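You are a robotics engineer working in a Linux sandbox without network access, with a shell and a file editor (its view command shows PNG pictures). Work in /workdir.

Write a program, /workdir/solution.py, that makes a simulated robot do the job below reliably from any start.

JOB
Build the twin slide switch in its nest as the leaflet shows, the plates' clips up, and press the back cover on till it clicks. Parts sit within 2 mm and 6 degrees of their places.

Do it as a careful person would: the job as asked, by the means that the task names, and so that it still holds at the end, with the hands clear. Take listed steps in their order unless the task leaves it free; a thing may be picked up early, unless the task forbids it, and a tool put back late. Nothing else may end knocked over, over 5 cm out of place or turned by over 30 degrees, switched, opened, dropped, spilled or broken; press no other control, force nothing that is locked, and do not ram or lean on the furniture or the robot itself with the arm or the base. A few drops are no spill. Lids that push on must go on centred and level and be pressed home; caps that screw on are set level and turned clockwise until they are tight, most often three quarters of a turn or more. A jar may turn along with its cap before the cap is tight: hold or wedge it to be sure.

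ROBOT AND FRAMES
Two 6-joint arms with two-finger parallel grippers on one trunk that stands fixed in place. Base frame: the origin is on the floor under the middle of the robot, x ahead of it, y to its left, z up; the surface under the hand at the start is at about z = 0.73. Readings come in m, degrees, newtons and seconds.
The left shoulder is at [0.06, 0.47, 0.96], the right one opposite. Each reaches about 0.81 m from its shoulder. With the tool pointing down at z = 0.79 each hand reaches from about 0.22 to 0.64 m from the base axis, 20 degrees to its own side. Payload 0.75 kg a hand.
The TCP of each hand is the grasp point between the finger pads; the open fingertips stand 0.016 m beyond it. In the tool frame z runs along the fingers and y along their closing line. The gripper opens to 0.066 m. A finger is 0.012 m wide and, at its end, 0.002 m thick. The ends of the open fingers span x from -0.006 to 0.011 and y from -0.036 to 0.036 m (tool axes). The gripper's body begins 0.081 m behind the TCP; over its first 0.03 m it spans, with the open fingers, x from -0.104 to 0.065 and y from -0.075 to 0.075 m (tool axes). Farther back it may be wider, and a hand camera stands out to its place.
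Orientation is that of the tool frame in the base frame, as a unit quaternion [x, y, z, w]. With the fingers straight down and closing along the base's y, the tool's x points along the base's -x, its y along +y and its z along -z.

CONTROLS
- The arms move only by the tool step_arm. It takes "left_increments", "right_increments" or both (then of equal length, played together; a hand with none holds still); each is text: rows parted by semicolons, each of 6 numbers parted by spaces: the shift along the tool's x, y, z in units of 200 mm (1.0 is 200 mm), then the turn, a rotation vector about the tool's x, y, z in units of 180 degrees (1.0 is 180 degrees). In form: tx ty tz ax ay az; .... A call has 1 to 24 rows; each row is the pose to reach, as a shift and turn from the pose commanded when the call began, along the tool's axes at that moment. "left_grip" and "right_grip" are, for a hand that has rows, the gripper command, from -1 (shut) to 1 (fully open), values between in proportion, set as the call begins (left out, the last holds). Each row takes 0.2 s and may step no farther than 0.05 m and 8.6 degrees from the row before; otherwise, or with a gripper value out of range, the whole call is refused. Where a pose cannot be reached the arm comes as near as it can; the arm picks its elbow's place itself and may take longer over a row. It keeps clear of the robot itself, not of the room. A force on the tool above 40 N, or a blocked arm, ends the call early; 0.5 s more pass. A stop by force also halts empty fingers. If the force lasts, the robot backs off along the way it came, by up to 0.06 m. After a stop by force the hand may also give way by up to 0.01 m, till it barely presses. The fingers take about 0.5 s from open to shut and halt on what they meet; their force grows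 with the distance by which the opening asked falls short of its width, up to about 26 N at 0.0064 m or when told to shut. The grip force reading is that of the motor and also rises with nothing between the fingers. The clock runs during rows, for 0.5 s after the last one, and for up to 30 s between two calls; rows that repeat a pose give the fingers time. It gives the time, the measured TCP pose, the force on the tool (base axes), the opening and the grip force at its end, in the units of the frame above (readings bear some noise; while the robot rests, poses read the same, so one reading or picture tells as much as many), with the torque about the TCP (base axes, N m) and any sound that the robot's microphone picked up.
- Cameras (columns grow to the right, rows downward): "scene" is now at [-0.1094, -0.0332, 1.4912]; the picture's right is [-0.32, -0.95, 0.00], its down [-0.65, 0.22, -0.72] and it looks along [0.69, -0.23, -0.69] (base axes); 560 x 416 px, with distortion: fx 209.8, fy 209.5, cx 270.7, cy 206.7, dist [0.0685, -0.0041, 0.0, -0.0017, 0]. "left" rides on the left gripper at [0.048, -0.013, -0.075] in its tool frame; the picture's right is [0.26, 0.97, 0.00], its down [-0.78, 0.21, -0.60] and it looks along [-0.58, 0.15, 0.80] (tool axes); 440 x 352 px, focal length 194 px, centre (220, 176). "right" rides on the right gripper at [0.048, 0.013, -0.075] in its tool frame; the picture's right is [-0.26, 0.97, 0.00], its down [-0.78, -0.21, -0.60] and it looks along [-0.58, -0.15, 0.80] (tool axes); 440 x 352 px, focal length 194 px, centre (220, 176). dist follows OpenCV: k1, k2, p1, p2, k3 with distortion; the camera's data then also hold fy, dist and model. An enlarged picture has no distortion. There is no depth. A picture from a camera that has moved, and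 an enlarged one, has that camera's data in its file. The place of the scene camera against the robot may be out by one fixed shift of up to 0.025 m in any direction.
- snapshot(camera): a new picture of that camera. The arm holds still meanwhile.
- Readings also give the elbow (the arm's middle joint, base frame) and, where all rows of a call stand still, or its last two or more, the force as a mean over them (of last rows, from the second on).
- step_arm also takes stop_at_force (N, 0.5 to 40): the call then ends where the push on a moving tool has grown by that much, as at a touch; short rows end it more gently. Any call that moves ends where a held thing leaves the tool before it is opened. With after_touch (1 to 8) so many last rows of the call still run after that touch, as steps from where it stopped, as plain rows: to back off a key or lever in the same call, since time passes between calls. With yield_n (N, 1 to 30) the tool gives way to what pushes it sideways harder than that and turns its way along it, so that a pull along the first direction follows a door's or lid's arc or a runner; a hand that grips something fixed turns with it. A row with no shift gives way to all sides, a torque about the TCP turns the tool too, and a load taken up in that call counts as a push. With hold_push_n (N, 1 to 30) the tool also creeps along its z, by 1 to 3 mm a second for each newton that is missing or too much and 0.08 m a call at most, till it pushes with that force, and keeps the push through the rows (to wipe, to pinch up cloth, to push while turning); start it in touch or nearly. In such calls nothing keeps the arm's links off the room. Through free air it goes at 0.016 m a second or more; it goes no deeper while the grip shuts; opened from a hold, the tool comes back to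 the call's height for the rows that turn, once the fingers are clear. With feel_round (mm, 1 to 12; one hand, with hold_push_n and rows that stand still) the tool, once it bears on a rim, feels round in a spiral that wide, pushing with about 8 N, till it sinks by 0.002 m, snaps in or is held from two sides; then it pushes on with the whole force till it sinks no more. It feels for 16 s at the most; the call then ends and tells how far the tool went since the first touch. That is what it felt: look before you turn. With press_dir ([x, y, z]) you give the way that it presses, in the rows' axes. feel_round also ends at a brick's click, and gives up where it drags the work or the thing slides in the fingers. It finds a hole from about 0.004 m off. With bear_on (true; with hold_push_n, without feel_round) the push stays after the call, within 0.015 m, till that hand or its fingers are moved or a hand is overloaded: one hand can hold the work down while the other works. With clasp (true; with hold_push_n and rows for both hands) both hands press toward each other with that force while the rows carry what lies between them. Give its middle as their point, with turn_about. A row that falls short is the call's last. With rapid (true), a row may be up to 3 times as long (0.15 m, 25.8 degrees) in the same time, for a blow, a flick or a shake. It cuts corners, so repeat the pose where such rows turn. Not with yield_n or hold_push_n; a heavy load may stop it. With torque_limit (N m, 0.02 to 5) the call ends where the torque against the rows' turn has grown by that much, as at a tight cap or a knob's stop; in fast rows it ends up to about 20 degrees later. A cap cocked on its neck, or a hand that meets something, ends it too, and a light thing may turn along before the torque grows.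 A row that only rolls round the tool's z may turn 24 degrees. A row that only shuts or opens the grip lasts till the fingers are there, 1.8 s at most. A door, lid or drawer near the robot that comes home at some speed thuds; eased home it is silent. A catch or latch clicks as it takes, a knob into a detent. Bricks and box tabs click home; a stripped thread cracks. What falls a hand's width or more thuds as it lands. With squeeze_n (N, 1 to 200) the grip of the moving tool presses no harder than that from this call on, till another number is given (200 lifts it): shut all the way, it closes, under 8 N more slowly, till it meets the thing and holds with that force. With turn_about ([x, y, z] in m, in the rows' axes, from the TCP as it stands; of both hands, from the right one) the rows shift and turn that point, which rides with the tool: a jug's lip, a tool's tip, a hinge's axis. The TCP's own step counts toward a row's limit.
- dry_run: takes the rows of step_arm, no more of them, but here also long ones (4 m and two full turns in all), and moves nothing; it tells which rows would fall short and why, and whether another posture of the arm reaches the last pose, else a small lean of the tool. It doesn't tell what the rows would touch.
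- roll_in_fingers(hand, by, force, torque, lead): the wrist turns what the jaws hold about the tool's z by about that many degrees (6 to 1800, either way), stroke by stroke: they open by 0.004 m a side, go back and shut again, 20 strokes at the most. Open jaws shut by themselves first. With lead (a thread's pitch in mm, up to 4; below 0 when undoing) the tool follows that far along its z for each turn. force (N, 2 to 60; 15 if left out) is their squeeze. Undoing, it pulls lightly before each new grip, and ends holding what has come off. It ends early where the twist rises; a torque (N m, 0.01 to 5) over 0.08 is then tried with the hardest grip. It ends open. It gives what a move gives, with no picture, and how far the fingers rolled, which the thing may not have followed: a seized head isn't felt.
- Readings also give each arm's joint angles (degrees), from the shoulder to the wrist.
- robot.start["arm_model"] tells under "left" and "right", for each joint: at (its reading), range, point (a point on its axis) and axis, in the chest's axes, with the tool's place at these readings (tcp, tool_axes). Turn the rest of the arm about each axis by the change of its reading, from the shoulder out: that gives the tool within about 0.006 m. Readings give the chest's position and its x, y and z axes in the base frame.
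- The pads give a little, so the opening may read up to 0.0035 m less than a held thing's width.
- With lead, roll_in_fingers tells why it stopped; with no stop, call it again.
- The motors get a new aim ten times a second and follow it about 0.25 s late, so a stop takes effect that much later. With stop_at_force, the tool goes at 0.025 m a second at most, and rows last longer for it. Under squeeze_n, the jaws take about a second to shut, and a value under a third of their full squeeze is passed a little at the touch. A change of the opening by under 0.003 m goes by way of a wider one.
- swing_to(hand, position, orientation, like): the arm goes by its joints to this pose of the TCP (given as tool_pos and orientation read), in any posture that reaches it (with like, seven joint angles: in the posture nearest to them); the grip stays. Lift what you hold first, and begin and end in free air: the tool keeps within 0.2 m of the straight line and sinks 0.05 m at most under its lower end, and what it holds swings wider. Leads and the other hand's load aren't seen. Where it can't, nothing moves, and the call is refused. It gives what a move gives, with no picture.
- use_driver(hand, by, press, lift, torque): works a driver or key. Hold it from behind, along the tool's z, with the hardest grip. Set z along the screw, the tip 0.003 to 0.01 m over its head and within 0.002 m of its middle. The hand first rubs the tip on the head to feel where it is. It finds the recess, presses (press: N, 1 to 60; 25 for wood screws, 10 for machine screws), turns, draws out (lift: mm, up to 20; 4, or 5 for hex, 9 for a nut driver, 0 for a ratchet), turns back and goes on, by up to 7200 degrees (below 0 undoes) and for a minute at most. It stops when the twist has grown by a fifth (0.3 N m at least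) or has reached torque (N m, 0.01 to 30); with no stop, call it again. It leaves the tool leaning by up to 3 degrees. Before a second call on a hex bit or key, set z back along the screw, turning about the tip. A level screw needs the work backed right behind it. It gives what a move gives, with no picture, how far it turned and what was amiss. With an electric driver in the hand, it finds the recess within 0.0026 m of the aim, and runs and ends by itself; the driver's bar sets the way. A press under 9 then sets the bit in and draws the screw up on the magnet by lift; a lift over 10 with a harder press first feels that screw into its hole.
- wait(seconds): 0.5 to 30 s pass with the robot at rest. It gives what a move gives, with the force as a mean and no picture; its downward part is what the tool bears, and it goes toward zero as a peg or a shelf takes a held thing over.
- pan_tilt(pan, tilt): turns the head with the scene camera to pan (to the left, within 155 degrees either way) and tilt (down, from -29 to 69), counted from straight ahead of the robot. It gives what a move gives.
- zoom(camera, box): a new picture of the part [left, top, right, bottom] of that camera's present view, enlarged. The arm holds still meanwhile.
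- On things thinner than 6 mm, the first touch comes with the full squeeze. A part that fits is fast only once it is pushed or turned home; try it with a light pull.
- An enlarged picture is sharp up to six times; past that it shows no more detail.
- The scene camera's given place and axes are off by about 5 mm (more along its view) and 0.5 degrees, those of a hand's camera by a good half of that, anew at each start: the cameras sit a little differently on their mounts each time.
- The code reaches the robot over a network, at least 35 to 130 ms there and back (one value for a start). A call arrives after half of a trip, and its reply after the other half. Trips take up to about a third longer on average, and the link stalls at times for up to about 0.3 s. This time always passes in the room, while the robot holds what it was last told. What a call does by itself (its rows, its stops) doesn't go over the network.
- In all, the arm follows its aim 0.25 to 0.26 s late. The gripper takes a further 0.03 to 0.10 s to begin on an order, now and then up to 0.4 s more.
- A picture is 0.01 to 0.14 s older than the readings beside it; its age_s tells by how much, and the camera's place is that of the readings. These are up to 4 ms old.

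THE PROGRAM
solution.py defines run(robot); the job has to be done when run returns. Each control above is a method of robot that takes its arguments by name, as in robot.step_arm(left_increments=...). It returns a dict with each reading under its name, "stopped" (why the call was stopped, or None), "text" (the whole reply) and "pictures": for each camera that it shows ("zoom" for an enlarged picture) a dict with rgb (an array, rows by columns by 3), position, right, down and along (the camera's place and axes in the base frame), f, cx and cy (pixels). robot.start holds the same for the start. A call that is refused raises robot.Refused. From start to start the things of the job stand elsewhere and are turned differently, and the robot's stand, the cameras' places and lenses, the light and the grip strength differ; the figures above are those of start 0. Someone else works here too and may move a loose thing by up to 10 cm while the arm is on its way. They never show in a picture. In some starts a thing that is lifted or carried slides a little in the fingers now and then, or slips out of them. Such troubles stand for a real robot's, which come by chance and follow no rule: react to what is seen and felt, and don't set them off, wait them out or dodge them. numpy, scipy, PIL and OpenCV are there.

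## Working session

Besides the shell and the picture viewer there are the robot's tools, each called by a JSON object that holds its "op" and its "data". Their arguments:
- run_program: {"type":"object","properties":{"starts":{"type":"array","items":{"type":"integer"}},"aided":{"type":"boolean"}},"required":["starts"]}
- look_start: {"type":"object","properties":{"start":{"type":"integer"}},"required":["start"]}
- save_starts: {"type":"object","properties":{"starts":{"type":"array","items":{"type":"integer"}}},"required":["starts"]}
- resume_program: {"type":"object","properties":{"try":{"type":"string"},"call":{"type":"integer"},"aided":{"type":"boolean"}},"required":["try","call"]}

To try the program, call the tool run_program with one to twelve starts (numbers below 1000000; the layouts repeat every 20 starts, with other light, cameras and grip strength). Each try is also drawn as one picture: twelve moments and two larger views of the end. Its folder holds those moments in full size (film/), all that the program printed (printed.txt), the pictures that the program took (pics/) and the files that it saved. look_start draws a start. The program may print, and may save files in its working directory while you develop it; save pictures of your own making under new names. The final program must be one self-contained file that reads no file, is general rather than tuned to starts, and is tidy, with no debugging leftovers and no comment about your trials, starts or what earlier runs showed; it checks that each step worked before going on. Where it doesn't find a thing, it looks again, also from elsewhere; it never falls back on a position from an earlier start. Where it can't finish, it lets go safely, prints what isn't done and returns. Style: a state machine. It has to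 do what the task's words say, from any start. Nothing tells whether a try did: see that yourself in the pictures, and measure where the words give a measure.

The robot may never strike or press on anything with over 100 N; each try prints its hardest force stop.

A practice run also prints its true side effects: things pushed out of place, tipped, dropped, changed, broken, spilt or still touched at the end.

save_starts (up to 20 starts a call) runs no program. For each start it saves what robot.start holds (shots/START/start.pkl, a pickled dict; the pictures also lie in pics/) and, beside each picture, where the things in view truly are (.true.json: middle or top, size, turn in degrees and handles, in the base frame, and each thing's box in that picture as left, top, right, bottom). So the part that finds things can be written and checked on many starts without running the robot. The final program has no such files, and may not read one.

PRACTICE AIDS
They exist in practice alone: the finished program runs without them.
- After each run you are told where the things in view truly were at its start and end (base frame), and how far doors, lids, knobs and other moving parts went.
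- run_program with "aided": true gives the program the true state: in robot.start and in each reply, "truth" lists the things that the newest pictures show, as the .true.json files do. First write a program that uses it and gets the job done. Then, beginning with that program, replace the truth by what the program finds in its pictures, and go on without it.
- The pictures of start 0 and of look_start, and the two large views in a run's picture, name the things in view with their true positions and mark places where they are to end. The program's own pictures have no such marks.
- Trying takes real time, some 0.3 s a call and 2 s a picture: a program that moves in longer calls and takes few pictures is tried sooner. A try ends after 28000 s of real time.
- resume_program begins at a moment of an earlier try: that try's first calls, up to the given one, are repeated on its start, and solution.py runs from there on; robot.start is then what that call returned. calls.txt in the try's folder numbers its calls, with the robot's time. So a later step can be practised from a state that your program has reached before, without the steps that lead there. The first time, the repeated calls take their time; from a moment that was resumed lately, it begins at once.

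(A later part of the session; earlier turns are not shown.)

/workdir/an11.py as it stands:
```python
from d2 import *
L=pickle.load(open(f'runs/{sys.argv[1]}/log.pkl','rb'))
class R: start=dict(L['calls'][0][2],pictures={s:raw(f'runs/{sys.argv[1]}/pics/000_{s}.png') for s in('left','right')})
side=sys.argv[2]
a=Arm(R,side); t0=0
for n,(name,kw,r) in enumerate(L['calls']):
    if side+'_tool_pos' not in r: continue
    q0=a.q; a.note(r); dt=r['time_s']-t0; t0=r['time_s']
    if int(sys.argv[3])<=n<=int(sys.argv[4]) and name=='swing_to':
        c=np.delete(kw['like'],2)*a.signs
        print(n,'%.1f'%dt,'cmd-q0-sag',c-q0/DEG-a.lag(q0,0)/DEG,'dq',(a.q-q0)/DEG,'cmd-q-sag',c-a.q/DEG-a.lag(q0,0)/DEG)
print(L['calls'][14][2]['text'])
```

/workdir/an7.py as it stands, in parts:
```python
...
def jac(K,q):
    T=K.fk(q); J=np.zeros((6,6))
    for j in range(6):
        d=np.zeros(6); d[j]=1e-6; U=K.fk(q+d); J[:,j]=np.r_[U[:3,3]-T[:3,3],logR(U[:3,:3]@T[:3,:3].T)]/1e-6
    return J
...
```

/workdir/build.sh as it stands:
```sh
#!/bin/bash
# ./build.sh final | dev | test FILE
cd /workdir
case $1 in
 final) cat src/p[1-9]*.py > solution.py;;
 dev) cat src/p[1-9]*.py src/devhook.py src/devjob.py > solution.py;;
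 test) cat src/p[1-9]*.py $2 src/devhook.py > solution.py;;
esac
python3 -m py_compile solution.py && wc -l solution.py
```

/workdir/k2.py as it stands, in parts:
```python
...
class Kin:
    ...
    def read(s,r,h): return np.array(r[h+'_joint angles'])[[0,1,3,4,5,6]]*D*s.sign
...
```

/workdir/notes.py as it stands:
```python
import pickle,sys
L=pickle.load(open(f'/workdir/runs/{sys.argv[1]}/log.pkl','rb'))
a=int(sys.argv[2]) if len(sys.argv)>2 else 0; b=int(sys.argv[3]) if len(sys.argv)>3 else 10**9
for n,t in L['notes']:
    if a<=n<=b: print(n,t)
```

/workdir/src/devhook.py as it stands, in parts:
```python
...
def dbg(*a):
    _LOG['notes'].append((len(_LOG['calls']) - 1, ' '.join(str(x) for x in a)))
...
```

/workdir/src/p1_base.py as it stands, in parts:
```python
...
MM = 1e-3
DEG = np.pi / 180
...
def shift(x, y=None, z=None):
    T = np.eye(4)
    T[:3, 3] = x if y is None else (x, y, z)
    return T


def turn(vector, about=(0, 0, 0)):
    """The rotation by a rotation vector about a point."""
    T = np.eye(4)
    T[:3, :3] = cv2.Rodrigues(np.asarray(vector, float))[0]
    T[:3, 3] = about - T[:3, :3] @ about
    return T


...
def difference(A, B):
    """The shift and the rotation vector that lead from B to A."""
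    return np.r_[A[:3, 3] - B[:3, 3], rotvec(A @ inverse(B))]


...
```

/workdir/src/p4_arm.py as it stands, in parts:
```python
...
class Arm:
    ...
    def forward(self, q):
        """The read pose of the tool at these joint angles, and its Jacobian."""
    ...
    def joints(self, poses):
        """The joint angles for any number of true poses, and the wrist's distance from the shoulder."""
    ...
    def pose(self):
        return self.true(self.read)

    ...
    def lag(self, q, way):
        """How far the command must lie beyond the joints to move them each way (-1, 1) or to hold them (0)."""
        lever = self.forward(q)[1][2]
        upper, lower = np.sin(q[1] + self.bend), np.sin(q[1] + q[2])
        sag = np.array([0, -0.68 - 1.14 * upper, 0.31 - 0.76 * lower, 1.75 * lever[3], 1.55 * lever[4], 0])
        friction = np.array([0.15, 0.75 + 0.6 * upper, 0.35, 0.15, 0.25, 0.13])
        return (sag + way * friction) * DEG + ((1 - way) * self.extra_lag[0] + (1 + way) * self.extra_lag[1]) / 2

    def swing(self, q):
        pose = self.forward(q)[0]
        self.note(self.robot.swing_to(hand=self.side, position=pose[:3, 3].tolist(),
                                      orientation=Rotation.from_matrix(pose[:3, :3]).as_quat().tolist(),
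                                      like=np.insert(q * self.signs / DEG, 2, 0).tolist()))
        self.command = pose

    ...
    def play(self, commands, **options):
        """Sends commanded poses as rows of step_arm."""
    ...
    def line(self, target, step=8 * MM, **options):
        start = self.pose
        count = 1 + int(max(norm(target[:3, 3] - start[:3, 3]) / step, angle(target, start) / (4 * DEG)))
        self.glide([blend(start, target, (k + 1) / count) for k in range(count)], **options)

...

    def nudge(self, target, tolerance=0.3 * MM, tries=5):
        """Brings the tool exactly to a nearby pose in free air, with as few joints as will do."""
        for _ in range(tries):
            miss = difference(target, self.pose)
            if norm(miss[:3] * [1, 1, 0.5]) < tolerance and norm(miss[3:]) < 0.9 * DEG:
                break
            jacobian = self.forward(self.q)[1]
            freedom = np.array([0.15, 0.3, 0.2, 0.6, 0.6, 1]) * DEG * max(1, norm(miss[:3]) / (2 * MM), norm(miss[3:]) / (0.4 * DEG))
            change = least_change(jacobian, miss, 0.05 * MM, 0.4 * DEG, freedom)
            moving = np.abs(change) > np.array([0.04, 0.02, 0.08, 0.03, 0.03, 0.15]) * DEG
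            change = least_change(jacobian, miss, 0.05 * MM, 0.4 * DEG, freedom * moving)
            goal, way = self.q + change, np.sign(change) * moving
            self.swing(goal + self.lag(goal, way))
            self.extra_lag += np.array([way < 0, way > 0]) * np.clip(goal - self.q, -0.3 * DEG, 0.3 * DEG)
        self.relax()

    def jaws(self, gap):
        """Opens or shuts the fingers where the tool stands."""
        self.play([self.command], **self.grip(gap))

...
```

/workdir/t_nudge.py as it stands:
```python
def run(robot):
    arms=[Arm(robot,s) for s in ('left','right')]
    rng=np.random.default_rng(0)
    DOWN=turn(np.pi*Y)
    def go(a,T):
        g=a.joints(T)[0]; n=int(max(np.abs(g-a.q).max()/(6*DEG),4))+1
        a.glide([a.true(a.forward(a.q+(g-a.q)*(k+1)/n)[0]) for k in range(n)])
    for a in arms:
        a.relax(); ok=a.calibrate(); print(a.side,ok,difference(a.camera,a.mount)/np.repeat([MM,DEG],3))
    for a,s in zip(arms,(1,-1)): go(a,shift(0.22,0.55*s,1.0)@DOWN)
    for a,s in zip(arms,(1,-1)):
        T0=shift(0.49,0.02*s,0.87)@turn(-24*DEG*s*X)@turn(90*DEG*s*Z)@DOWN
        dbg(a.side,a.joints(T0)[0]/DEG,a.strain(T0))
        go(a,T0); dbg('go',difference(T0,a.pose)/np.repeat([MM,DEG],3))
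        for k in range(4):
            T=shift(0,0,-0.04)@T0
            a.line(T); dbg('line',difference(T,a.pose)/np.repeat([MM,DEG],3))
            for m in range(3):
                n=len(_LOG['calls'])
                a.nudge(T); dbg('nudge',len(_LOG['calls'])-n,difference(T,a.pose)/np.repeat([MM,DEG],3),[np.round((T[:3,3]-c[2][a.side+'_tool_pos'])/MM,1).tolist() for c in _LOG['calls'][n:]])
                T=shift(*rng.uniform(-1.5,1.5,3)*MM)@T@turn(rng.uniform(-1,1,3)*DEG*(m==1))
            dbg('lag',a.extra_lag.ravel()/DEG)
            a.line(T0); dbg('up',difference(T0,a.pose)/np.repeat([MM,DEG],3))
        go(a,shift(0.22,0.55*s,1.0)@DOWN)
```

```bash
cd /workdir && python3 - <<'E'
s=open('src/p4_arm.py').read()
a=s.index("    def nudge("); b=s.index("    def jaws(")
s=s[:a]+'''    def lower_to(self, target, learn=0.0):
        """Comes straight down onto a nearby pose, as exactly as the arm can.

        A joint only keeps a steady lag behind its command while it turns, so the tool tilts a little
        on the way, which keeps all six turning. In free air, a share of the miss can be learnt.
        """
        goal = self.joints(target)[0]
        rates = self.forward(goal)[1][:3]
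        drop = max(self.pose[2, 3] - target[2, 3], 8 * MM)
        travels = np.array([[0.25, 0, 0.7, 0, 0, 0.6], [-0.25, 0, 0.7, 0, 0, 0.6]]) * DEG
        travels[:, [1, 3, 4]] = np.linalg.solve(rates[:, [1, 3, 4]], (-drop * Z - travels @ rates.T).T).T
        travel = travels[np.abs(travels[:, 3]).argmax()]
        way, start = np.sign(travel), goal - travel
        back = start - way * np.minimum(np.abs(travel), 0.8 * DEG) * 0.7
        self.play([self.forward(q + self.lag(q, side * way))[0] for q, side in ((back, -1), (back, -1), (back, -1), (start, 1))])
        self.swing(goal + self.lag(goal, way))
        self.extra_lag += learn * np.array([way < 0, way > 0]) * np.clip(goal - self.q, -DEG, DEG)

'''+s[b:]
open('src/p4_arm.py','w').write(s)
s=open('t_nudge.py').read()
a=s.index("        for k in range(4):"); b=s.rindex("        go(a,shift(0.22")
s=s[:a]+'''        U=np.repeat([MM,DEG],3)
        for k in range(5):
            T=shift(*rng.uniform(-.02,.02,2),-0.04)@T0@turn(rng.uniform(-8,8)*DEG*Y)
            a.line(shift(0,0,.01)@T); dbg('line',difference(shift(0,0,.01)@T,a.pose)/U)
            a.lower_to(T,1.0); dbg(' rehearse',difference(T,a.pose)/U)
            if k%2: a.lower_to(T,0.5); dbg(' rehearse2',difference(T,a.pose)/U)
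            for m in range(2):
                F=shift(*rng.uniform(-1.5,1.5,2)*MM,-rng.uniform(5,20)*MM)@T@turn(rng.uniform(-1,1,3)*DEG)
                a.lower_to(F); dbg('   final',difference(F,a.pose)/U, a.q/DEG if m else '')
                a.line(T)
            dbg('lag',a.extra_lag.ravel()/DEG)
'''+s[b:]
open('t_nudge.py','w').write(s)
E
./build.sh test t_nudge.py
```

```text
700 solution.py
```

{"op": "run_program", "data": {"starts": [2]}}

```text
start 2: the program ran to its end; ended at 174 s after 112 calls; force stops 0; side effects: none; picture: runs/018_start2/film.png
truly, at the start (base frame, m): slide switch frame middle [0.31, -0.069, 0.74], turned 56.0 degrees; green slider middle [0.596, 0.107, 0.742], turned -168.0 degrees; red slider middle [0.436, 0.152, 0.742], turned -10.0 degrees; staked switch plate middle [0.483, -0.118, 0.742], turned -101.0 degrees; terminal block middle [0.414, 0.083, 0.739], turned 94.0 degrees; staked switch plate middle [0.518, -0.118, 0.746], turned -92.0 degrees; terminal block middle [0.594, -0.1, 0.739], turned -172.0 degrees; back cover middle [0.546, -0.371, 0.742], turned 16.0 degrees; nest insert middle [0.465, -0.395, 0.737], turned -94.0 degrees
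truly, at the end (base frame, m): slide switch frame middle [0.31, -0.069, 0.74], turned 56.0 degrees; green slider middle [0.596, 0.107, 0.742], turned -168.0 degrees; red slider middle [0.436, 0.152, 0.742], turned -10.0 degrees; staked switch plate middle [0.483, -0.118, 0.742], turned -101.0 degrees; terminal block middle [0.414, 0.083, 0.739], turned 94.0 degrees; staked switch plate middle [0.518, -0.118, 0.746], turned -92.0 degrees; terminal block middle [0.594, -0.1, 0.739], turned -172.0 degrees; back cover middle [0.546, -0.371, 0.742], turned 16.0 degrees; die spring middle [0.46, -0.695, 0.752], turned -90.0 degrees; nest insert middle [0.465, -0.395, 0.737], turned -94.0 degrees; die spring middle [0.46, -0.76, 0.752], turned -90.0 degrees
left True [-1.97  2.06 -0.14 -0.11  0.    0.15]
right True [-2.48  1.16  3.69  0.    0.02  0.01]
```

```bash
cd /workdir && python3 notes.py 018_start2
```

```text
6 left [ -40.61   51.02   48.56  -19.82   65.6  -124.72] 0.6865834990994795
8 go [ 1.7   0.6  -0.8  -0.16  0.02  0.08]
9 line [ -2.32   1.49 -10.9    0.59   0.5    0.09]
11  rehearse [ 2.18 -1.21  2.9  -0.48 -0.26 -0.13]
13    final [-1.37  0.73 -0.09  0.12 -0.06  0.03] 
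16    final [-0.22  0.24  0.26  0.06 -0.13 -0.01] [ -42.9    63.35   31.32  -11.52   74.34 -130.46]
17 lag [ 0.    0.    0.   -0.16  0.3   0.    0.11  0.3  -1.    0.    0.    0.16]
18 line [-3.77  2.03 -3.5   0.4   0.38 -0.17]
20  rehearse [-3.27  2.73 -4.3   0.48  0.21  0.2 ]
22  rehearse2 [-1.37  0.73 -1.4  -0.07  0.57 -0.04]
24    final [-0.67  0.7  -0.92  0.06  0.25 -0.1 ] 
27    final [ 1.67 -1.62  1.74 -0.29 -0.08  0.17] [ -40.3    49.44   64.19  -23.45   51.51 -117.71]
28 lag [ 0.    0.    0.   -0.12 -0.11  0.    0.05  0.01  0.11  0.    0.    0.05]
29 line [-0.96  0.36 -2.7   0.07  0.03  0.16]
31  rehearse [-0.46  0.16  2.    0.23 -0.21 -0.29]
33    final [ 0.4   0.53 -0.25 -0.22  0.11  0.34] 
36    final [ 0.21  0.57 -1.33 -0.27  0.23  0.37] [ -42.16   60.63   37.67  -13.52   69.9  -128.68]
37 lag [ 0.    0.    0.    0.19  0.22  0.   -0.05 -0.16  0.    0.    0.    0.08]
38 line [ 1.41 -0.91  4.1  -0.32 -0.26  0.31]
40  rehearse [ 0.41  0.69 -2.1  -0.16  0.49 -0.03]
42  rehearse2 [-0.19 -1.41  0.3  -0.24 -0.18  0.29]
44    final [-0.54  0.28 -0.51 -0.14 -0.16  0.14] 
47    final [-0.38  0.64 -0.96  0.06 -0.02  0.12] [ -40.3    59.39   42.55  -21.46   62.25 -123.73]
48 lag [ 0.    0.    0.   -0.13  0.27  0.    0.05  0.17 -0.23  0.    0.    0.03]
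49 line [-0.72 -0.86  0.4  -0.05 -0.16  0.02]
51  rehearse [-0.02  0.04  4.   -0.21 -0.16  0.02]
53    final [ 0.52  0.64 -4.58 -0.03  0.39 -0.05] 
56    final [-0.1   0.23 -5.21  0.36  0.26 -0.14] [ -43.15   58.85   42.43  -14.65   66.25 -128.74]
57 lag [ 0.    0.    0.   -0.07  0.24  0.    0.03 -0.38  0.11  0.    0.   -0.03]
59 right [ 40.62  51.03  48.57  19.82  65.58 124.72] 0.6869222848661423
61 go [-0.2  -1.4   0.1  -0.08  0.06  0.1 ]
62 line [ 0.71 -1.49  1.4  -0.08 -0.    0.  ]
64  rehearse [ 1.91  1.51  3.3   0.41 -0.33 -0.01]
66    final [-1.84 -1.31 -3.17 -0.45  0.4   0.05] 
69    final [-2.25 -1.49 -4.57 -0.54  0.55 -0.22] [ 39.26  52.87  57.6   31.15  52.9  113.67]
70 lag [-0.04  0.    0.    0.    0.12  0.    0.    0.02 -0.57  0.12  0.   -0.05]
71 line [  6.2    5.42 -10.2   -0.84   0.84  -0.13]
73  rehearse [ 6.6   6.02 -0.2  -0.35  0.02 -0.16]
75  rehearse2 [ 6.8   6.52  0.7  -0.11  0.24  0.03]
77    final [ 6.29  5.06 13.14  0.83 -0.54  0.19] 
80    final [ 6.36  6.26  2.21  0.25 -0.06  0.14] [ 42.34  68.    23.3   13.12  77.9  130.29]
81 lag [ 0.04  0.    0.    0.    0.17  0.    0.    0.02 -0.38 -0.15  0.    0.21]
82 line [-1.74  1.01 -0.8  -0.1   0.38 -0.15]
84  rehearse [ 1.46  1.11  1.5   0.64 -0.21 -0.14]
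86    final [-0.02 -0.39 -0.52 -0.08  0.19  0.09] 
89    final [-2.77 -1.85 -4.34 -0.68  0.6   0.2 ] [ 38.58  51.84  60.57  31.8   49.56 110.9 ]
90 lag [-0.05  0.    0.    0.   -0.25  0.    0.   -0.03 -0.38  0.4   0.   -0.13]
91 line [-0.73 -2.09  1.1  -0.31  0.08  0.02]
93  rehearse [-3.03 -2.09 -4.4  -0.75  0.71 -0.14]
95  rehearse2 [ 0.17  0.21  0.2   0.28 -0.04  0.16]
97    final [ 0.46 -0.21  0.27  0.15 -0.23  0.15] 
100    final [ 0.34 -0.53  0.49  0.07 -0.25  0.27] [ 38.93  50.89  62.    32.08  51.29 111.79]
101 lag [0.01 0.   0.   0.   0.07 0.   0.   0.08 0.04 0.13 0.   0.32]
102 line [ 1.22  0.52  1.2   0.13 -0.29  0.18]
104  rehearse [ 0.02  0.02  0.   -0.04  0.01  0.33]
106    final [ 0.09  0.03  0.51  0.06 -0.12 -0.11] 
109    final [ 1.94  1.55  3.55  0.61 -0.58 -0.15] [ 41.34  55.67  49.55  22.65  60.38 122.97]
110 lag [-0.02  0.    0.    0.    0.33  0.    0.    0.21 -0.22  0.17  0.    0.05]
```

```bash
cd /workdir && python3 an11.py 018_start2 left 9 57 | head -18;python3 an11.py 018_start2 right 62 110 | head -18
```

```text
11 0.8 cmd-q0-sag [ 0.49  3.55 -0.54 -1.2  -0.91  0.42] dq [ 0.24  1.94  0.17 -0.88 -0.96  0.12] cmd-q-sag [ 0.26  1.61 -0.72 -0.32  0.06  0.29]
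13 0.8 cmd-q0-sag [ 0.67  3.29 -0.61 -1.11 -0.84  1.04] dq [ 0.47  2.16 -0.93 -0.87 -0.53  0.74] cmd-q-sag [ 0.19  1.13  0.32 -0.25 -0.31  0.3 ]
16 0.8 cmd-q0-sag [ 0.4   2.16 -0.65 -1.04 -0.32  0.6 ] dq [ 0.18  0.87 -0.6  -0.85 -0.01  0.34] cmd-q-sag [ 0.21  1.29 -0.04 -0.18 -0.3   0.25]
20 0.8 cmd-q0-sag [ 0.33  1.9   1.05 -1.51 -1.71  0.63] dq [ 0.17  0.65  0.38 -1.45 -1.26  0.53] cmd-q-sag [ 0.15  1.25  0.67 -0.06 -0.45  0.1 ]
22 0.8 cmd-q0-sag [ 0.65  2.06  0.67 -1.4  -0.92  1.01] dq [ 0.41  0.78  0.1  -0.9  -0.65  0.75] cmd-q-sag [ 0.24  1.29  0.58 -0.49 -0.27  0.26]
24 0.8 cmd-q0-sag [ 0.41  1.97  1.11 -1.35 -1.17  0.85] dq [ 0.19  0.63  0.63 -1.09 -1.05  0.65] cmd-q-sag [ 0.22  1.34  0.48 -0.26 -0.13  0.2 ]
27 0.8 cmd-q0-sag [ 0.27  3.82  0.02 -1.61 -1.83  0.37] dq [ 0.08  2.37  0.22 -1.38 -1.67  0.52] cmd-q-sag [ 0.19  1.44 -0.2  -0.23 -0.16 -0.14]
31 0.8 cmd-q0-sag [ 0.4   1.31  2.44 -1.21 -2.32  0.78] dq [ 0.3   0.15  2.08 -1.25 -2.29  0.57] cmd-q-sag [ 0.1   1.16  0.36  0.04 -0.03  0.21]
33 0.8 cmd-q0-sag [ 0.48  1.12  1.6  -1.14 -1.42  0.86] dq [ 0.27  0.08  0.92 -0.97 -1.14  0.79] cmd-q-sag [ 0.21  1.04  0.68 -0.17 -0.29  0.07]
36 0.8 cmd-q0-sag [ 0.33  1.76  0.68 -1.03 -0.91  0.57] dq [ 0.07  0.57  0.09 -0.67 -0.69  0.42] cmd-q-sag [ 0.26  1.19  0.59 -0.36 -0.22  0.15]
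40 0.9 cmd-q0-sag [ 0.51  1.83  0.6  -1.3  -0.79  0.89] dq [ 0.23  0.32  0.52 -0.95 -0.99  0.52] cmd-q-sag [ 0.28  1.51  0.08 -0.35  0.2   0.37]
42 0.8 cmd-q0-sag [ 0.16  2.07  0.42 -0.93 -0.73  0.03] dq [ 0.04  0.62  0.26 -0.71 -0.57  0.08] cmd-q-sag [ 0.12  1.45  0.16 -0.22 -0.16 -0.05]
44 0.8 cmd-q0-sag [ 0.2   2.25  1.29 -1.59 -1.75  0.18] dq [ 0.01  1.05  0.46 -1.2  -1.26 -0.13] cmd-q-sag [ 0.19  1.19  0.83 -0.39 -0.5   0.3 ]
47 0.8 cmd-q0-sag [ 0.31  2.18  1.26 -1.53 -1.86  0.64] dq [ 0.14  0.91  0.56 -1.38 -1.5   0.59] cmd-q-sag [ 0.17  1.27  0.7  -0.15 -0.36  0.05]
51 0.8 cmd-q0-sag [ 0.59  1.29  1.99 -1.24 -1.74  1.16] dq [ 0.41  0.35  1.53 -1.01 -1.72  1.06] cmd-q-sag [ 0.18  0.94  0.47 -0.22 -0.01  0.1 ]
53 0.8 cmd-q0-sag [ 0.73  1.8   0.25 -1.32 -1.21  0.95] dq [ 0.38  0.21  0.21 -0.79 -1.3   0.62] cmd-q-sag [ 0.35  1.6   0.04 -0.52  0.09  0.34]
56 0.8 cmd-q0-sag [ 0.66  2.37  0.69 -1.22 -1.54  0.95] dq [ 0.47  0.62  0.91 -1.05 -1.86  0.82] cmd-q-sag [ 0.19  1.75 -0.22 -0.17  0.32  0.13]
time_s: 26.9
64 0.8 cmd-q0-sag [-0.39  2.45 -0.22  1.37 -0.54  1.23] dq [-0.19  1.16 -0.    1.1  -0.41  1.15] cmd-q-sag [-0.19  1.29 -0.22  0.28 -0.13  0.08]
66 0.8 cmd-q0-sag [-0.45  2.93  0.36  2.02 -1.27  0.95] dq [-0.3   1.53  0.29  1.94 -1.29  0.68] cmd-q-sag [-0.15  1.4   0.07  0.08  0.02  0.27]
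69 0.8 cmd-q0-sag [-0.31  3.11  0.99  1.82 -1.99  1.  ] dq [-0.19  1.62  0.87  1.83 -1.98  0.45] cmd-q-sag [-0.12  1.5   0.12 -0.01 -0.02  0.55]
73 0.9 cmd-q0-sag [-0.51  3.81 -4.16  0.91  1.29  1.29] dq [-0.4   2.61 -4.4   0.92  1.59  0.99] cmd-q-sag [-0.11  1.2   0.24 -0.01 -0.29  0.29]
75 0.8 cmd-q0-sag [-0.44  3.2  -1.89  1.04  0.19  0.98] dq [-0.33  1.71 -1.59  1.02  0.06  0.6 ] cmd-q-sag [-0.11  1.49 -0.3   0.02  0.13  0.38]
77 0.9 cmd-q0-sag [-0.48  0.14  5.66  1.17 -3.91  0.2 ] dq [-0.22 -0.01  5.53  0.84 -4.    0.19] cmd-q-sag [-0.26  0.15  0.13  0.33  0.09  0.01]
80 0.9 cmd-q0-sag [-0.45  3.62 -3.27  1.03  1.08  1.41] dq [-0.33  2.82 -4.11  0.86  1.59  1.24] cmd-q-sag [-0.12  0.79  0.84  0.17 -0.51  0.17]
84 0.8 cmd-q0-sag [-0.43  2.65 -0.63  1.45 -0.51  1.28] dq [-0.23  1.41 -0.61  0.9  -0.01  1.27] cmd-q-sag [-0.2   1.24 -0.03  0.55 -0.5   0.  ]
86 0.8 cmd-q0-sag [-0.5   3.19 -0.54  1.51 -0.89  1.44] dq [-0.26  1.77 -0.21  1.08 -0.81  1.25] cmd-q-sag [-0.24  1.41 -0.33  0.43 -0.08  0.18]
89 0.9 cmd-q0-sag [-0.35  2.92  1.55  2.26 -2.42  0.74] dq [-0.2   1.48  1.33  2.06 -2.35  0.51] cmd-q-sag [-0.15  1.44  0.22  0.2  -0.06  0.22]
93 0.8 cmd-q0-sag [-0.29  2.2   0.55  1.75 -1.21  1.  ] dq [-0.17  0.86  0.18  1.64 -1.08  0.32] cmd-q-sag [-0.11  1.35  0.37  0.11 -0.14  0.68]
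95 0.8 cmd-q0-sag [-0.21  1.62  1.79  1.9  -1.76  0.77] dq [-0.04  0.26  1.36  1.44 -1.54  0.55] cmd-q-sag [-0.18  1.35  0.43  0.46 -0.22  0.22]
97 0.7 cmd-q0-sag [-0.51  2.28  0.69  1.76 -1.08  0.79] dq [-0.33  1.01  0.13  1.4  -0.69  0.65] cmd-q-sag [-0.18  1.26  0.56  0.36 -0.4   0.14]
100 0.8 cmd-q0-sag [-0.55  2.52  0.75  2.1  -1.31  0.64] dq [-0.35  1.3   0.18  1.77 -1.02  0.66] cmd-q-sag [-0.2   1.22  0.57  0.33 -0.29 -0.03]
104 0.8 cmd-q0-sag [-0.38  2.44  0.19  1.45 -0.78  0.96] dq [-0.21  0.94  0.05  1.12 -0.86  0.77] cmd-q-sag [-0.17  1.5   0.14  0.33  0.08  0.18]
106 0.8 cmd-q0-sag [-0.26  2.76  0.74  1.55 -1.64  1.05] dq [-0.11  1.44  0.33  1.23 -1.44  0.82] cmd-q-sag [-0.15  1.32  0.42  0.32 -0.19  0.23]
109 0.8 cmd-q0-sag [-0.41  2.56 -0.16  1.36 -0.78  1.04] dq [-0.23  1.32 -0.28  0.9  -0.36  0.9 ] cmd-q-sag [-0.18  1.24  0.11  0.46 -0.43  0.15]
time_s: 26.9
```

```bash
cd /workdir && python3 - <<'E'
s=open('src/p4_arm.py').read()
a=s.index("        drop = max(self.pose"); b=s.index("        self.swing(goal + self.lag(goal, way))\n        self.extra_lag += learn")
s=s[:a]+'''        travels = np.array([[0.3, 0, 2, 0, 0, 0.8], [-0.3, 0, 2, 0, 0, 0.8]]) * DEG
        travels[:, [1, 3, 4]] = np.linalg.solve(rates[:, [1, 3, 4]], (-21 * MM * Z - travels @ rates.T).T).T
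        travel = travels[np.abs(travels[:, 3]).argmax()]
        way = np.sign(travel)
        self.swing(goal - travel + self.lag(goal, -way))
'''+s[b:]
open('src/p4_arm.py','w').write(s)
s=open('t_nudge.py').read()
s=s.replace("shift(0.49,0.02*s,0.87)","shift(0.48,0.03*s,0.87)").replace("a.line(T)\n","pass\n").replace("range(5)","range(6)").replace("rng.uniform(5,20)","rng.uniform(5,15)")
open('t_nudge.py','w').write(s)
E
./build.sh test t_nudge.py
```

```text
698 solution.py
```

{"op": "run_program", "data": {"starts": [2]}}

```text
start 2: the program ran to its end; ended at 137 s after 110 calls; force stops 0; side effects: none; picture: runs/019_start2/film.png
truly, at the start (base frame, m): slide switch frame middle [0.31, -0.069, 0.74], turned 56.0 degrees; green slider middle [0.596, 0.107, 0.742], turned -168.0 degrees; red slider middle [0.436, 0.152, 0.742], turned -10.0 degrees; staked switch plate middle [0.483, -0.118, 0.742], turned -101.0 degrees; terminal block middle [0.414, 0.083, 0.739], turned 94.0 degrees; staked switch plate middle [0.518, -0.118, 0.746], turned -92.0 degrees; terminal block middle [0.594, -0.1, 0.739], turned -172.0 degrees; back cover middle [0.546, -0.371, 0.742], turned 16.0 degrees; nest insert middle [0.465, -0.395, 0.737], turned -94.0 degrees
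truly, at the end (base frame, m): slide switch frame middle [0.31, -0.069, 0.74], turned 56.0 degrees; green slider middle [0.596, 0.107, 0.742], turned -168.0 degrees; red slider middle [0.436, 0.152, 0.742], turned -10.0 degrees; staked switch plate middle [0.483, -0.118, 0.742], turned -101.0 degrees; terminal block middle [0.414, 0.083, 0.739], turned 94.0 degrees; staked switch plate middle [0.518, -0.118, 0.746], turned -92.0 degrees; terminal block middle [0.594, -0.1, 0.739], turned -172.0 degrees; back cover middle [0.546, -0.371, 0.742], turned 16.0 degrees; die spring middle [0.46, -0.695, 0.752], turned -90.0 degrees; nest insert middle [0.465, -0.395, 0.737], turned -94.0 degrees; die spring middle [0.46, -0.76, 0.752], turned -90.0 degrees
left True [-1.97  2.06 -0.14 -0.11  0.    0.15]
right True [-2.48  1.16  3.69  0.    0.02  0.01]
```

```bash
cd /workdir && python3 notes.py 019_start2; python3 an11.py 019_start2 left 9 40 | head -24
```

```text
6 left [ -40.5    47.07   56.06  -20.45   62.3  -123.24] 0.47020627272132876
8 go [ 1.4  -0.7  -1.6   0.08  0.13  0.22]
9 line [-1.72  0.99 -7.3   0.34  0.44  0.18]
11  rehearse [-0.32  0.99 -1.6   0.01  0.26  0.13]
13    final [-0.47 -0.17 -0.33  0.13 -0.23 -0.02] 
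15    final [-0.52 -0.06 -0.53  0.3  -0.41 -0.3 ] [ -42.71   57.17   43.41  -12.26   68.46 -129.25]
15 lag [ 0.    0.    0.   -0.19  0.03  0.    0.1   0.07  0.17  0.    0.    0.03]
16 line [ 1.33 -0.07  3.   -0.09 -0.08  0.02]
18  rehearse [ 0.13 -0.37 -0.1   0.17 -0.02 -0.08]
20  rehearse2 [-0.17  0.23 -0.5  -0.09  0.08 -0.02]
22    final [ 0.13  0.2   0.32 -0.1   0.06 -0.22] 
24    final [-0.53 -0.22  0.33 -0.05 -0.23 -0.12] [ -40.11   46.37   68.92  -24.2    49.93 -116.9 ]
24 lag [ 0.    0.    0.   -0.02  0.19  0.    0.06  0.19 -0.05  0.    0.   -0.11]
25 line [ 0.94  0.06 -0.2   0.15  0.08 -0.01]
27  rehearse [ 0.44 -0.24  0.4  -0.09 -0.   -0.  ]
29    final [-0.8   0.03 -0.7   0.26  0.   -0.3 ] 
31    final [-0.59 -0.13 -0.82 -0.1  -0.04 -0.32] [ -41.89   55.57   47.48  -14.35   65.32 -127.74]
31 lag [ 0.    0.    0.   -0.03  0.32  0.    0.08  0.29 -0.3   0.    0.   -0.18]
32 line [-0.69 -1.61  1.9   0.02 -0.19 -0.12]
34  rehearse [-0.39  0.19 -0.7  -0.16  0.14 -0.12]
36  rehearse2 [-0.09 -0.11 -0.1   0.27  0.06 -0.1 ]
38    final [ 0.06  0.08  0.93 -0.15 -0.04 -0.06] 
40    final [-0.18 -0.06  0.6  -0.03 -0.   -0.13] [ -40.18   54.77   51.51  -22.26   58.27 -122.04]
40 lag [ 0.    0.    0.   -0.19  0.33  0.    0.1   0.32 -0.21  0.    0.    0.05]
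41 line [-1.32  0.84 -3.9   0.21  0.09  0.07]
43  rehearse [-0.02  0.24  0.1   0.11 -0.   -0.  ]
45    final [ 0.22 -0.46  0.18 -0.28 -0.18 -0.04] 
47    final [ 0.3  -0.47  1.23 -0.22 -0.14 -0.08] [ -43.09   55.06   50.12  -15.     63.27 -127.67]
47 lag [ 0.    0.    0.    0.04  0.47  0.    0.05  0.34 -0.29  0.    0.   -0.14]
48 line [-1.19  1.01  0.2   0.   -0.01 -0.33]
50  rehearse [-0.19  0.21  0.2  -0.25 -0.09  0.28]
52  rehearse2 [ 0.21 -0.39  0.4   0.    0.03 -0.18]
54    final [-0.24  0.09 -0.08 -0.11  0.01  0.01] 
56    final [-0.15  0.31 -0.31 -0.07 -0.25 -0.06] [ -38.66   47.23   68.61  -32.32   47.72 -109.94]
56 lag [ 0.    0.    0.   -0.13  0.15  0.    0.05  0.16  0.01  0.    0.   -0.14]
58 right [ 40.5   47.09  56.07  20.45  62.28 123.24] 0.4702074309609163
60 go [ 0.6   0.    1.6   0.09 -0.08 -0.02]
61 line [ 0.2   0.02 -4.   -0.43  0.26 -0.13]
63  rehearse [-0.4  -0.78 -1.3  -0.2   0.17 -0.06]
65    final [ 0.09  0.16  0.13 -0.05  0.06  0.03] 
67    final [ 0.16  0.36 -0.52  0.17  0.21  0.01] [ 42.32  63.63  31.29  13.26  74.18 129.32]
67 lag [-0.02  0.    0.    0.    0.11  0.    0.    0.06  0.08 -0.05  0.    0.1 ]
68 line [-0.44  0.31  2.3   0.05 -0.02  0.08]
70  rehearse [-0.44  0.51 -0.3   0.13  0.1  -0.06]
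72  rehearse2 [ 0.26  0.31 -0.2   0.13  0.1  -0.06]
74    final [ 0.38 -0.19 -0.14  0.16  0.12  0.07] 
76    final [ 0.03  0.15  0.21 -0.01 -0.27  0.3 ] [ 38.43  48.6   66.7   32.73  48.09 109.45]
76 lag [0.02 0.   0.   0.   0.02 0.   0.   0.13 0.09 0.15 0.   0.19]
77 line [ 0.37  1.11  1.4   0.2  -0.28  0.09]
79  rehearse [ 0.77 -0.29 -0.2  -0.06 -0.22  0.19]
81    final [-0.94 -0.21 -0.02  0.16  0.23 -0.31] 
83    final [-0.46  0.47  0.06  0.16  0.09 -0.05] [ 38.69  47.52  67.97  33.18  49.09 109.31]
83 lag [ 0.01  0.    0.    0.   -0.04  0.    0.    0.17  0.01 -0.07  0.    0.09]
84 line [-0.98  0.12  1.5  -0.04 -0.12  0.14]
86  rehearse [-0.38 -0.38  0.2   0.03  0.28  0.23]
88  rehearse2 [ 0.42  0.22  0.5   0.03  0.04 -0.16]
90    final [-0.31  0.13  0.07  0.4  -0.22 -0.38] 
92    final [-0.16 -0.35 -0.53 -0.06 -0.07 -0.19] [ 41.2   51.7   56.69  23.82  56.81 120.93]
92 lag [-0.07  0.    0.    0.    0.5   0.    0.    0.29 -0.34  0.04  0.    0.08]
93 line [-0.5  -1.1  -2.   -0.15  0.14  0.18]
95  rehearse [-0.5   0.3  -0.1   0.09 -0.38 -0.22]
97    final [ 0.56 -0.18 -0.43  0.16  0.1  -0.01] 
99    final [ 0.28  0.04 -0.2   0.23  0.3   0.07] [ 43.12  48.27  62.13  15.21  57.73 126.84]
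99 lag [ 0.08  0.    0.    0.   -0.15  0.    0.    0.01  0.23 -0.19  0.    0.41]
100 line [ 1.15  0.99  1.7   0.07  0.1  -0.06]
102  rehearse [-0.15  0.59 -0.1   0.17  0.07  0.35]
104  rehearse2 [ 0.45 -0.41 -0.1  -0.11  0.16 -0.29]
106    final [ 0.2  -0.27  0.06  0.19  0.09 -0.09] 
108    final [-0.11 -0.27  0.02 -0.   -0.14  0.05] [ 38.35  47.42  68.08  32.49  49.96 110.61]
108 lag [ 0.05  0.    0.    0.    0.19  0.    0.    0.21 -0.11 -0.11  0.    0.33]
10 0.8 cmd-q0-sag [-0.48 -1.45 -1.03  1.29  1.74 -0.71] dq [-0.32 -0.04 -1.09  1.24  1.78 -0.59] cmd-q-sag [-0.16 -1.41  0.05  0.06 -0.04 -0.11]
11 0.8 cmd-q0-sag [ 0.44  2.34  2.75 -1.55 -3.69  0.95] dq [ 0.19  0.98  2.22 -1.21 -3.48  0.79] cmd-q-sag [ 0.25  1.36  0.53 -0.34 -0.22  0.16]
12 0.9 cmd-q0-sag [-0.31 -2.49  0.84  0.85  0.38  0.05] dq [-0.17 -0.8   0.34  0.77  0.4   0.01] cmd-q-sag [-0.14 -1.69  0.5   0.08 -0.02  0.03]
13 0.9 cmd-q0-sag [ 0.56  2.15  3.37 -1.83 -3.87  1.12] dq [ 0.45  0.87  2.66 -1.84 -3.49  1.16] cmd-q-sag [ 0.11  1.28  0.71  0.   -0.38 -0.03]
14 0.9 cmd-q0-sag [-0.87 -1.98 -5.3   3.61  6.23 -2.24] dq [-0.73 -0.66 -4.58  3.37  5.67 -2.18] cmd-q-sag [-0.13 -1.32 -0.71  0.24  0.55 -0.06]
15 0.8 cmd-q0-sag [ 0.57  2.49  2.17 -1.55 -3.12  1.03] dq [ 0.49  1.17  1.52 -1.67 -2.82  0.84] cmd-q-sag [ 0.08  1.32  0.65  0.12 -0.3   0.18]
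17 0.8 cmd-q0-sag [-0.38 -1.92 -2.34  2.36  3.17 -0.5 ] dq [-0.2  -0.5  -2.    2.16  2.94 -0.61] cmd-q-sag [-0.19 -1.43 -0.34  0.2   0.23  0.11]
18 0.9 cmd-q0-sag [ 0.51  2.55  2.54 -2.7  -3.93  1.2 ] dq [ 0.33  1.14  2.24 -2.62 -3.86  1.27] cmd-q-sag [ 0.18  1.41  0.3  -0.08 -0.08 -0.07]
19 0.8 cmd-q0-sag [-0.52 -2.56 -2.59  2.82  4.08 -1.16] dq [-0.32 -1.4  -1.76  2.6   3.37 -1.1 ] cmd-q-sag [-0.2  -1.16 -0.83  0.21  0.71 -0.06]
20 0.9 cmd-q0-sag [ 0.43  2.91  1.83 -2.43 -3.31  0.8 ] dq [ 0.19  1.46  1.49 -2.17 -3.28  0.68] cmd-q-sag [ 0.24  1.45  0.34 -0.26 -0.03  0.12]
21 0.8 cmd-q0-sag [-0.19 -1.92 -2.51  1.43  4.13  0.53] dq [ 0.04 -0.43 -2.31  1.24  4.08  0.43] cmd-q-sag [-0.23 -1.49 -0.2   0.19  0.04  0.1 ]
22 0.8 cmd-q0-sag [ 0.43  2.64  2.47 -2.61 -4.    1.05] dq [ 0.15  1.18  2.23 -2.29 -4.1   0.78] cmd-q-sag [ 0.28  1.45  0.24 -0.32  0.11  0.28]
23 0.9 cmd-q0-sag [-0.73 -2.6  -0.6   3.18  0.91 -0.61] dq [-0.49 -1.19 -0.29  2.87  0.71 -0.28] cmd-q-sag [-0.24 -1.4  -0.31  0.31  0.2  -0.33]
24 0.9 cmd-q0-sag [ 0.42  2.76  2.36 -2.78 -4.03  0.62] dq [ 0.28  1.47  1.81 -2.63 -3.78  0.45] cmd-q-sag [ 0.13  1.29  0.54 -0.15 -0.26  0.18]
26 0.8 cmd-q0-sag [-0.41 -1.47 -2.36  1.56  2.66 -0.71] dq [-0.22 -0.19 -1.72  1.5   2.22 -0.58] cmd-q-sag [-0.19 -1.28 -0.64  0.07  0.44 -0.13]
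27 0.9 cmd-q0-sag [ 0.46  2.68  2.02 -1.67 -3.09  0.82] dq [ 0.24  1.1   1.96 -1.49 -3.17  0.87] cmd-q-sag [ 0.23  1.58  0.06 -0.19  0.07 -0.05]
28 0.9 cmd-q0-sag [-0.18 -2.13 -1.37  0.71  1.9   0.85] dq [ 0.05 -0.68 -0.92  0.41  1.5   0.82] cmd-q-sag [-0.23 -1.45 -0.45  0.3   0.4   0.03]
29 0.8 cmd-q0-sag [ 0.45  2.63  1.96 -1.54 -3.12  0.92] dq [ 0.33  0.97  1.96 -1.6  -3.37  0.91] cmd-q-sag [ 0.12  1.65 -0.01  0.06  0.25  0.01]
30 0.9 cmd-q0-sag [-0.95 -2.2  -3.04  3.1   4.56 -2.96] dq [-0.77 -0.73 -2.65  2.91  4.14 -2.66] cmd-q-sag [-0.17 -1.48 -0.39  0.19  0.42 -0.3 ]
31 0.8 cmd-q0-sag [ 0.5   2.59  2.02 -1.59 -3.1   0.58] dq [ 0.31  0.99  1.84 -1.37 -3.09  0.34] cmd-q-sag [ 0.19  1.6   0.18 -0.22 -0.01  0.24]
33 0.8 cmd-q0-sag [-0.66 -1.88 -2.1   2.1   2.52 -0.6 ] dq [-0.41 -0.41 -1.67  1.69  2.21 -0.22] cmd-q-sag [-0.25 -1.47 -0.43  0.41  0.31 -0.38]
34 0.9 cmd-q0-sag [ 0.43  2.66  1.98 -1.92 -3.14  0.5 ] dq [ 0.15  1.17  1.58 -1.44 -2.99  0.23] cmd-q-sag [ 0.28  1.5   0.4  -0.47 -0.16  0.28]
35 0.8 cmd-q0-sag [-0.4  -2.64 -2.01  1.85  3.3  -0.61] dq [-0.17 -1.24 -1.53  1.53  2.97 -0.44] cmd-q-sag [-0.23 -1.39 -0.48  0.32  0.32 -0.16]
36 0.9 cmd-q0-sag [ 0.49  2.66  2.27 -2.29 -3.36  1.04] dq [ 0.26  0.94  2.36 -2.08 -3.68  0.96] cmd-q-sag [ 0.23  1.72 -0.09 -0.21  0.32  0.09]
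```

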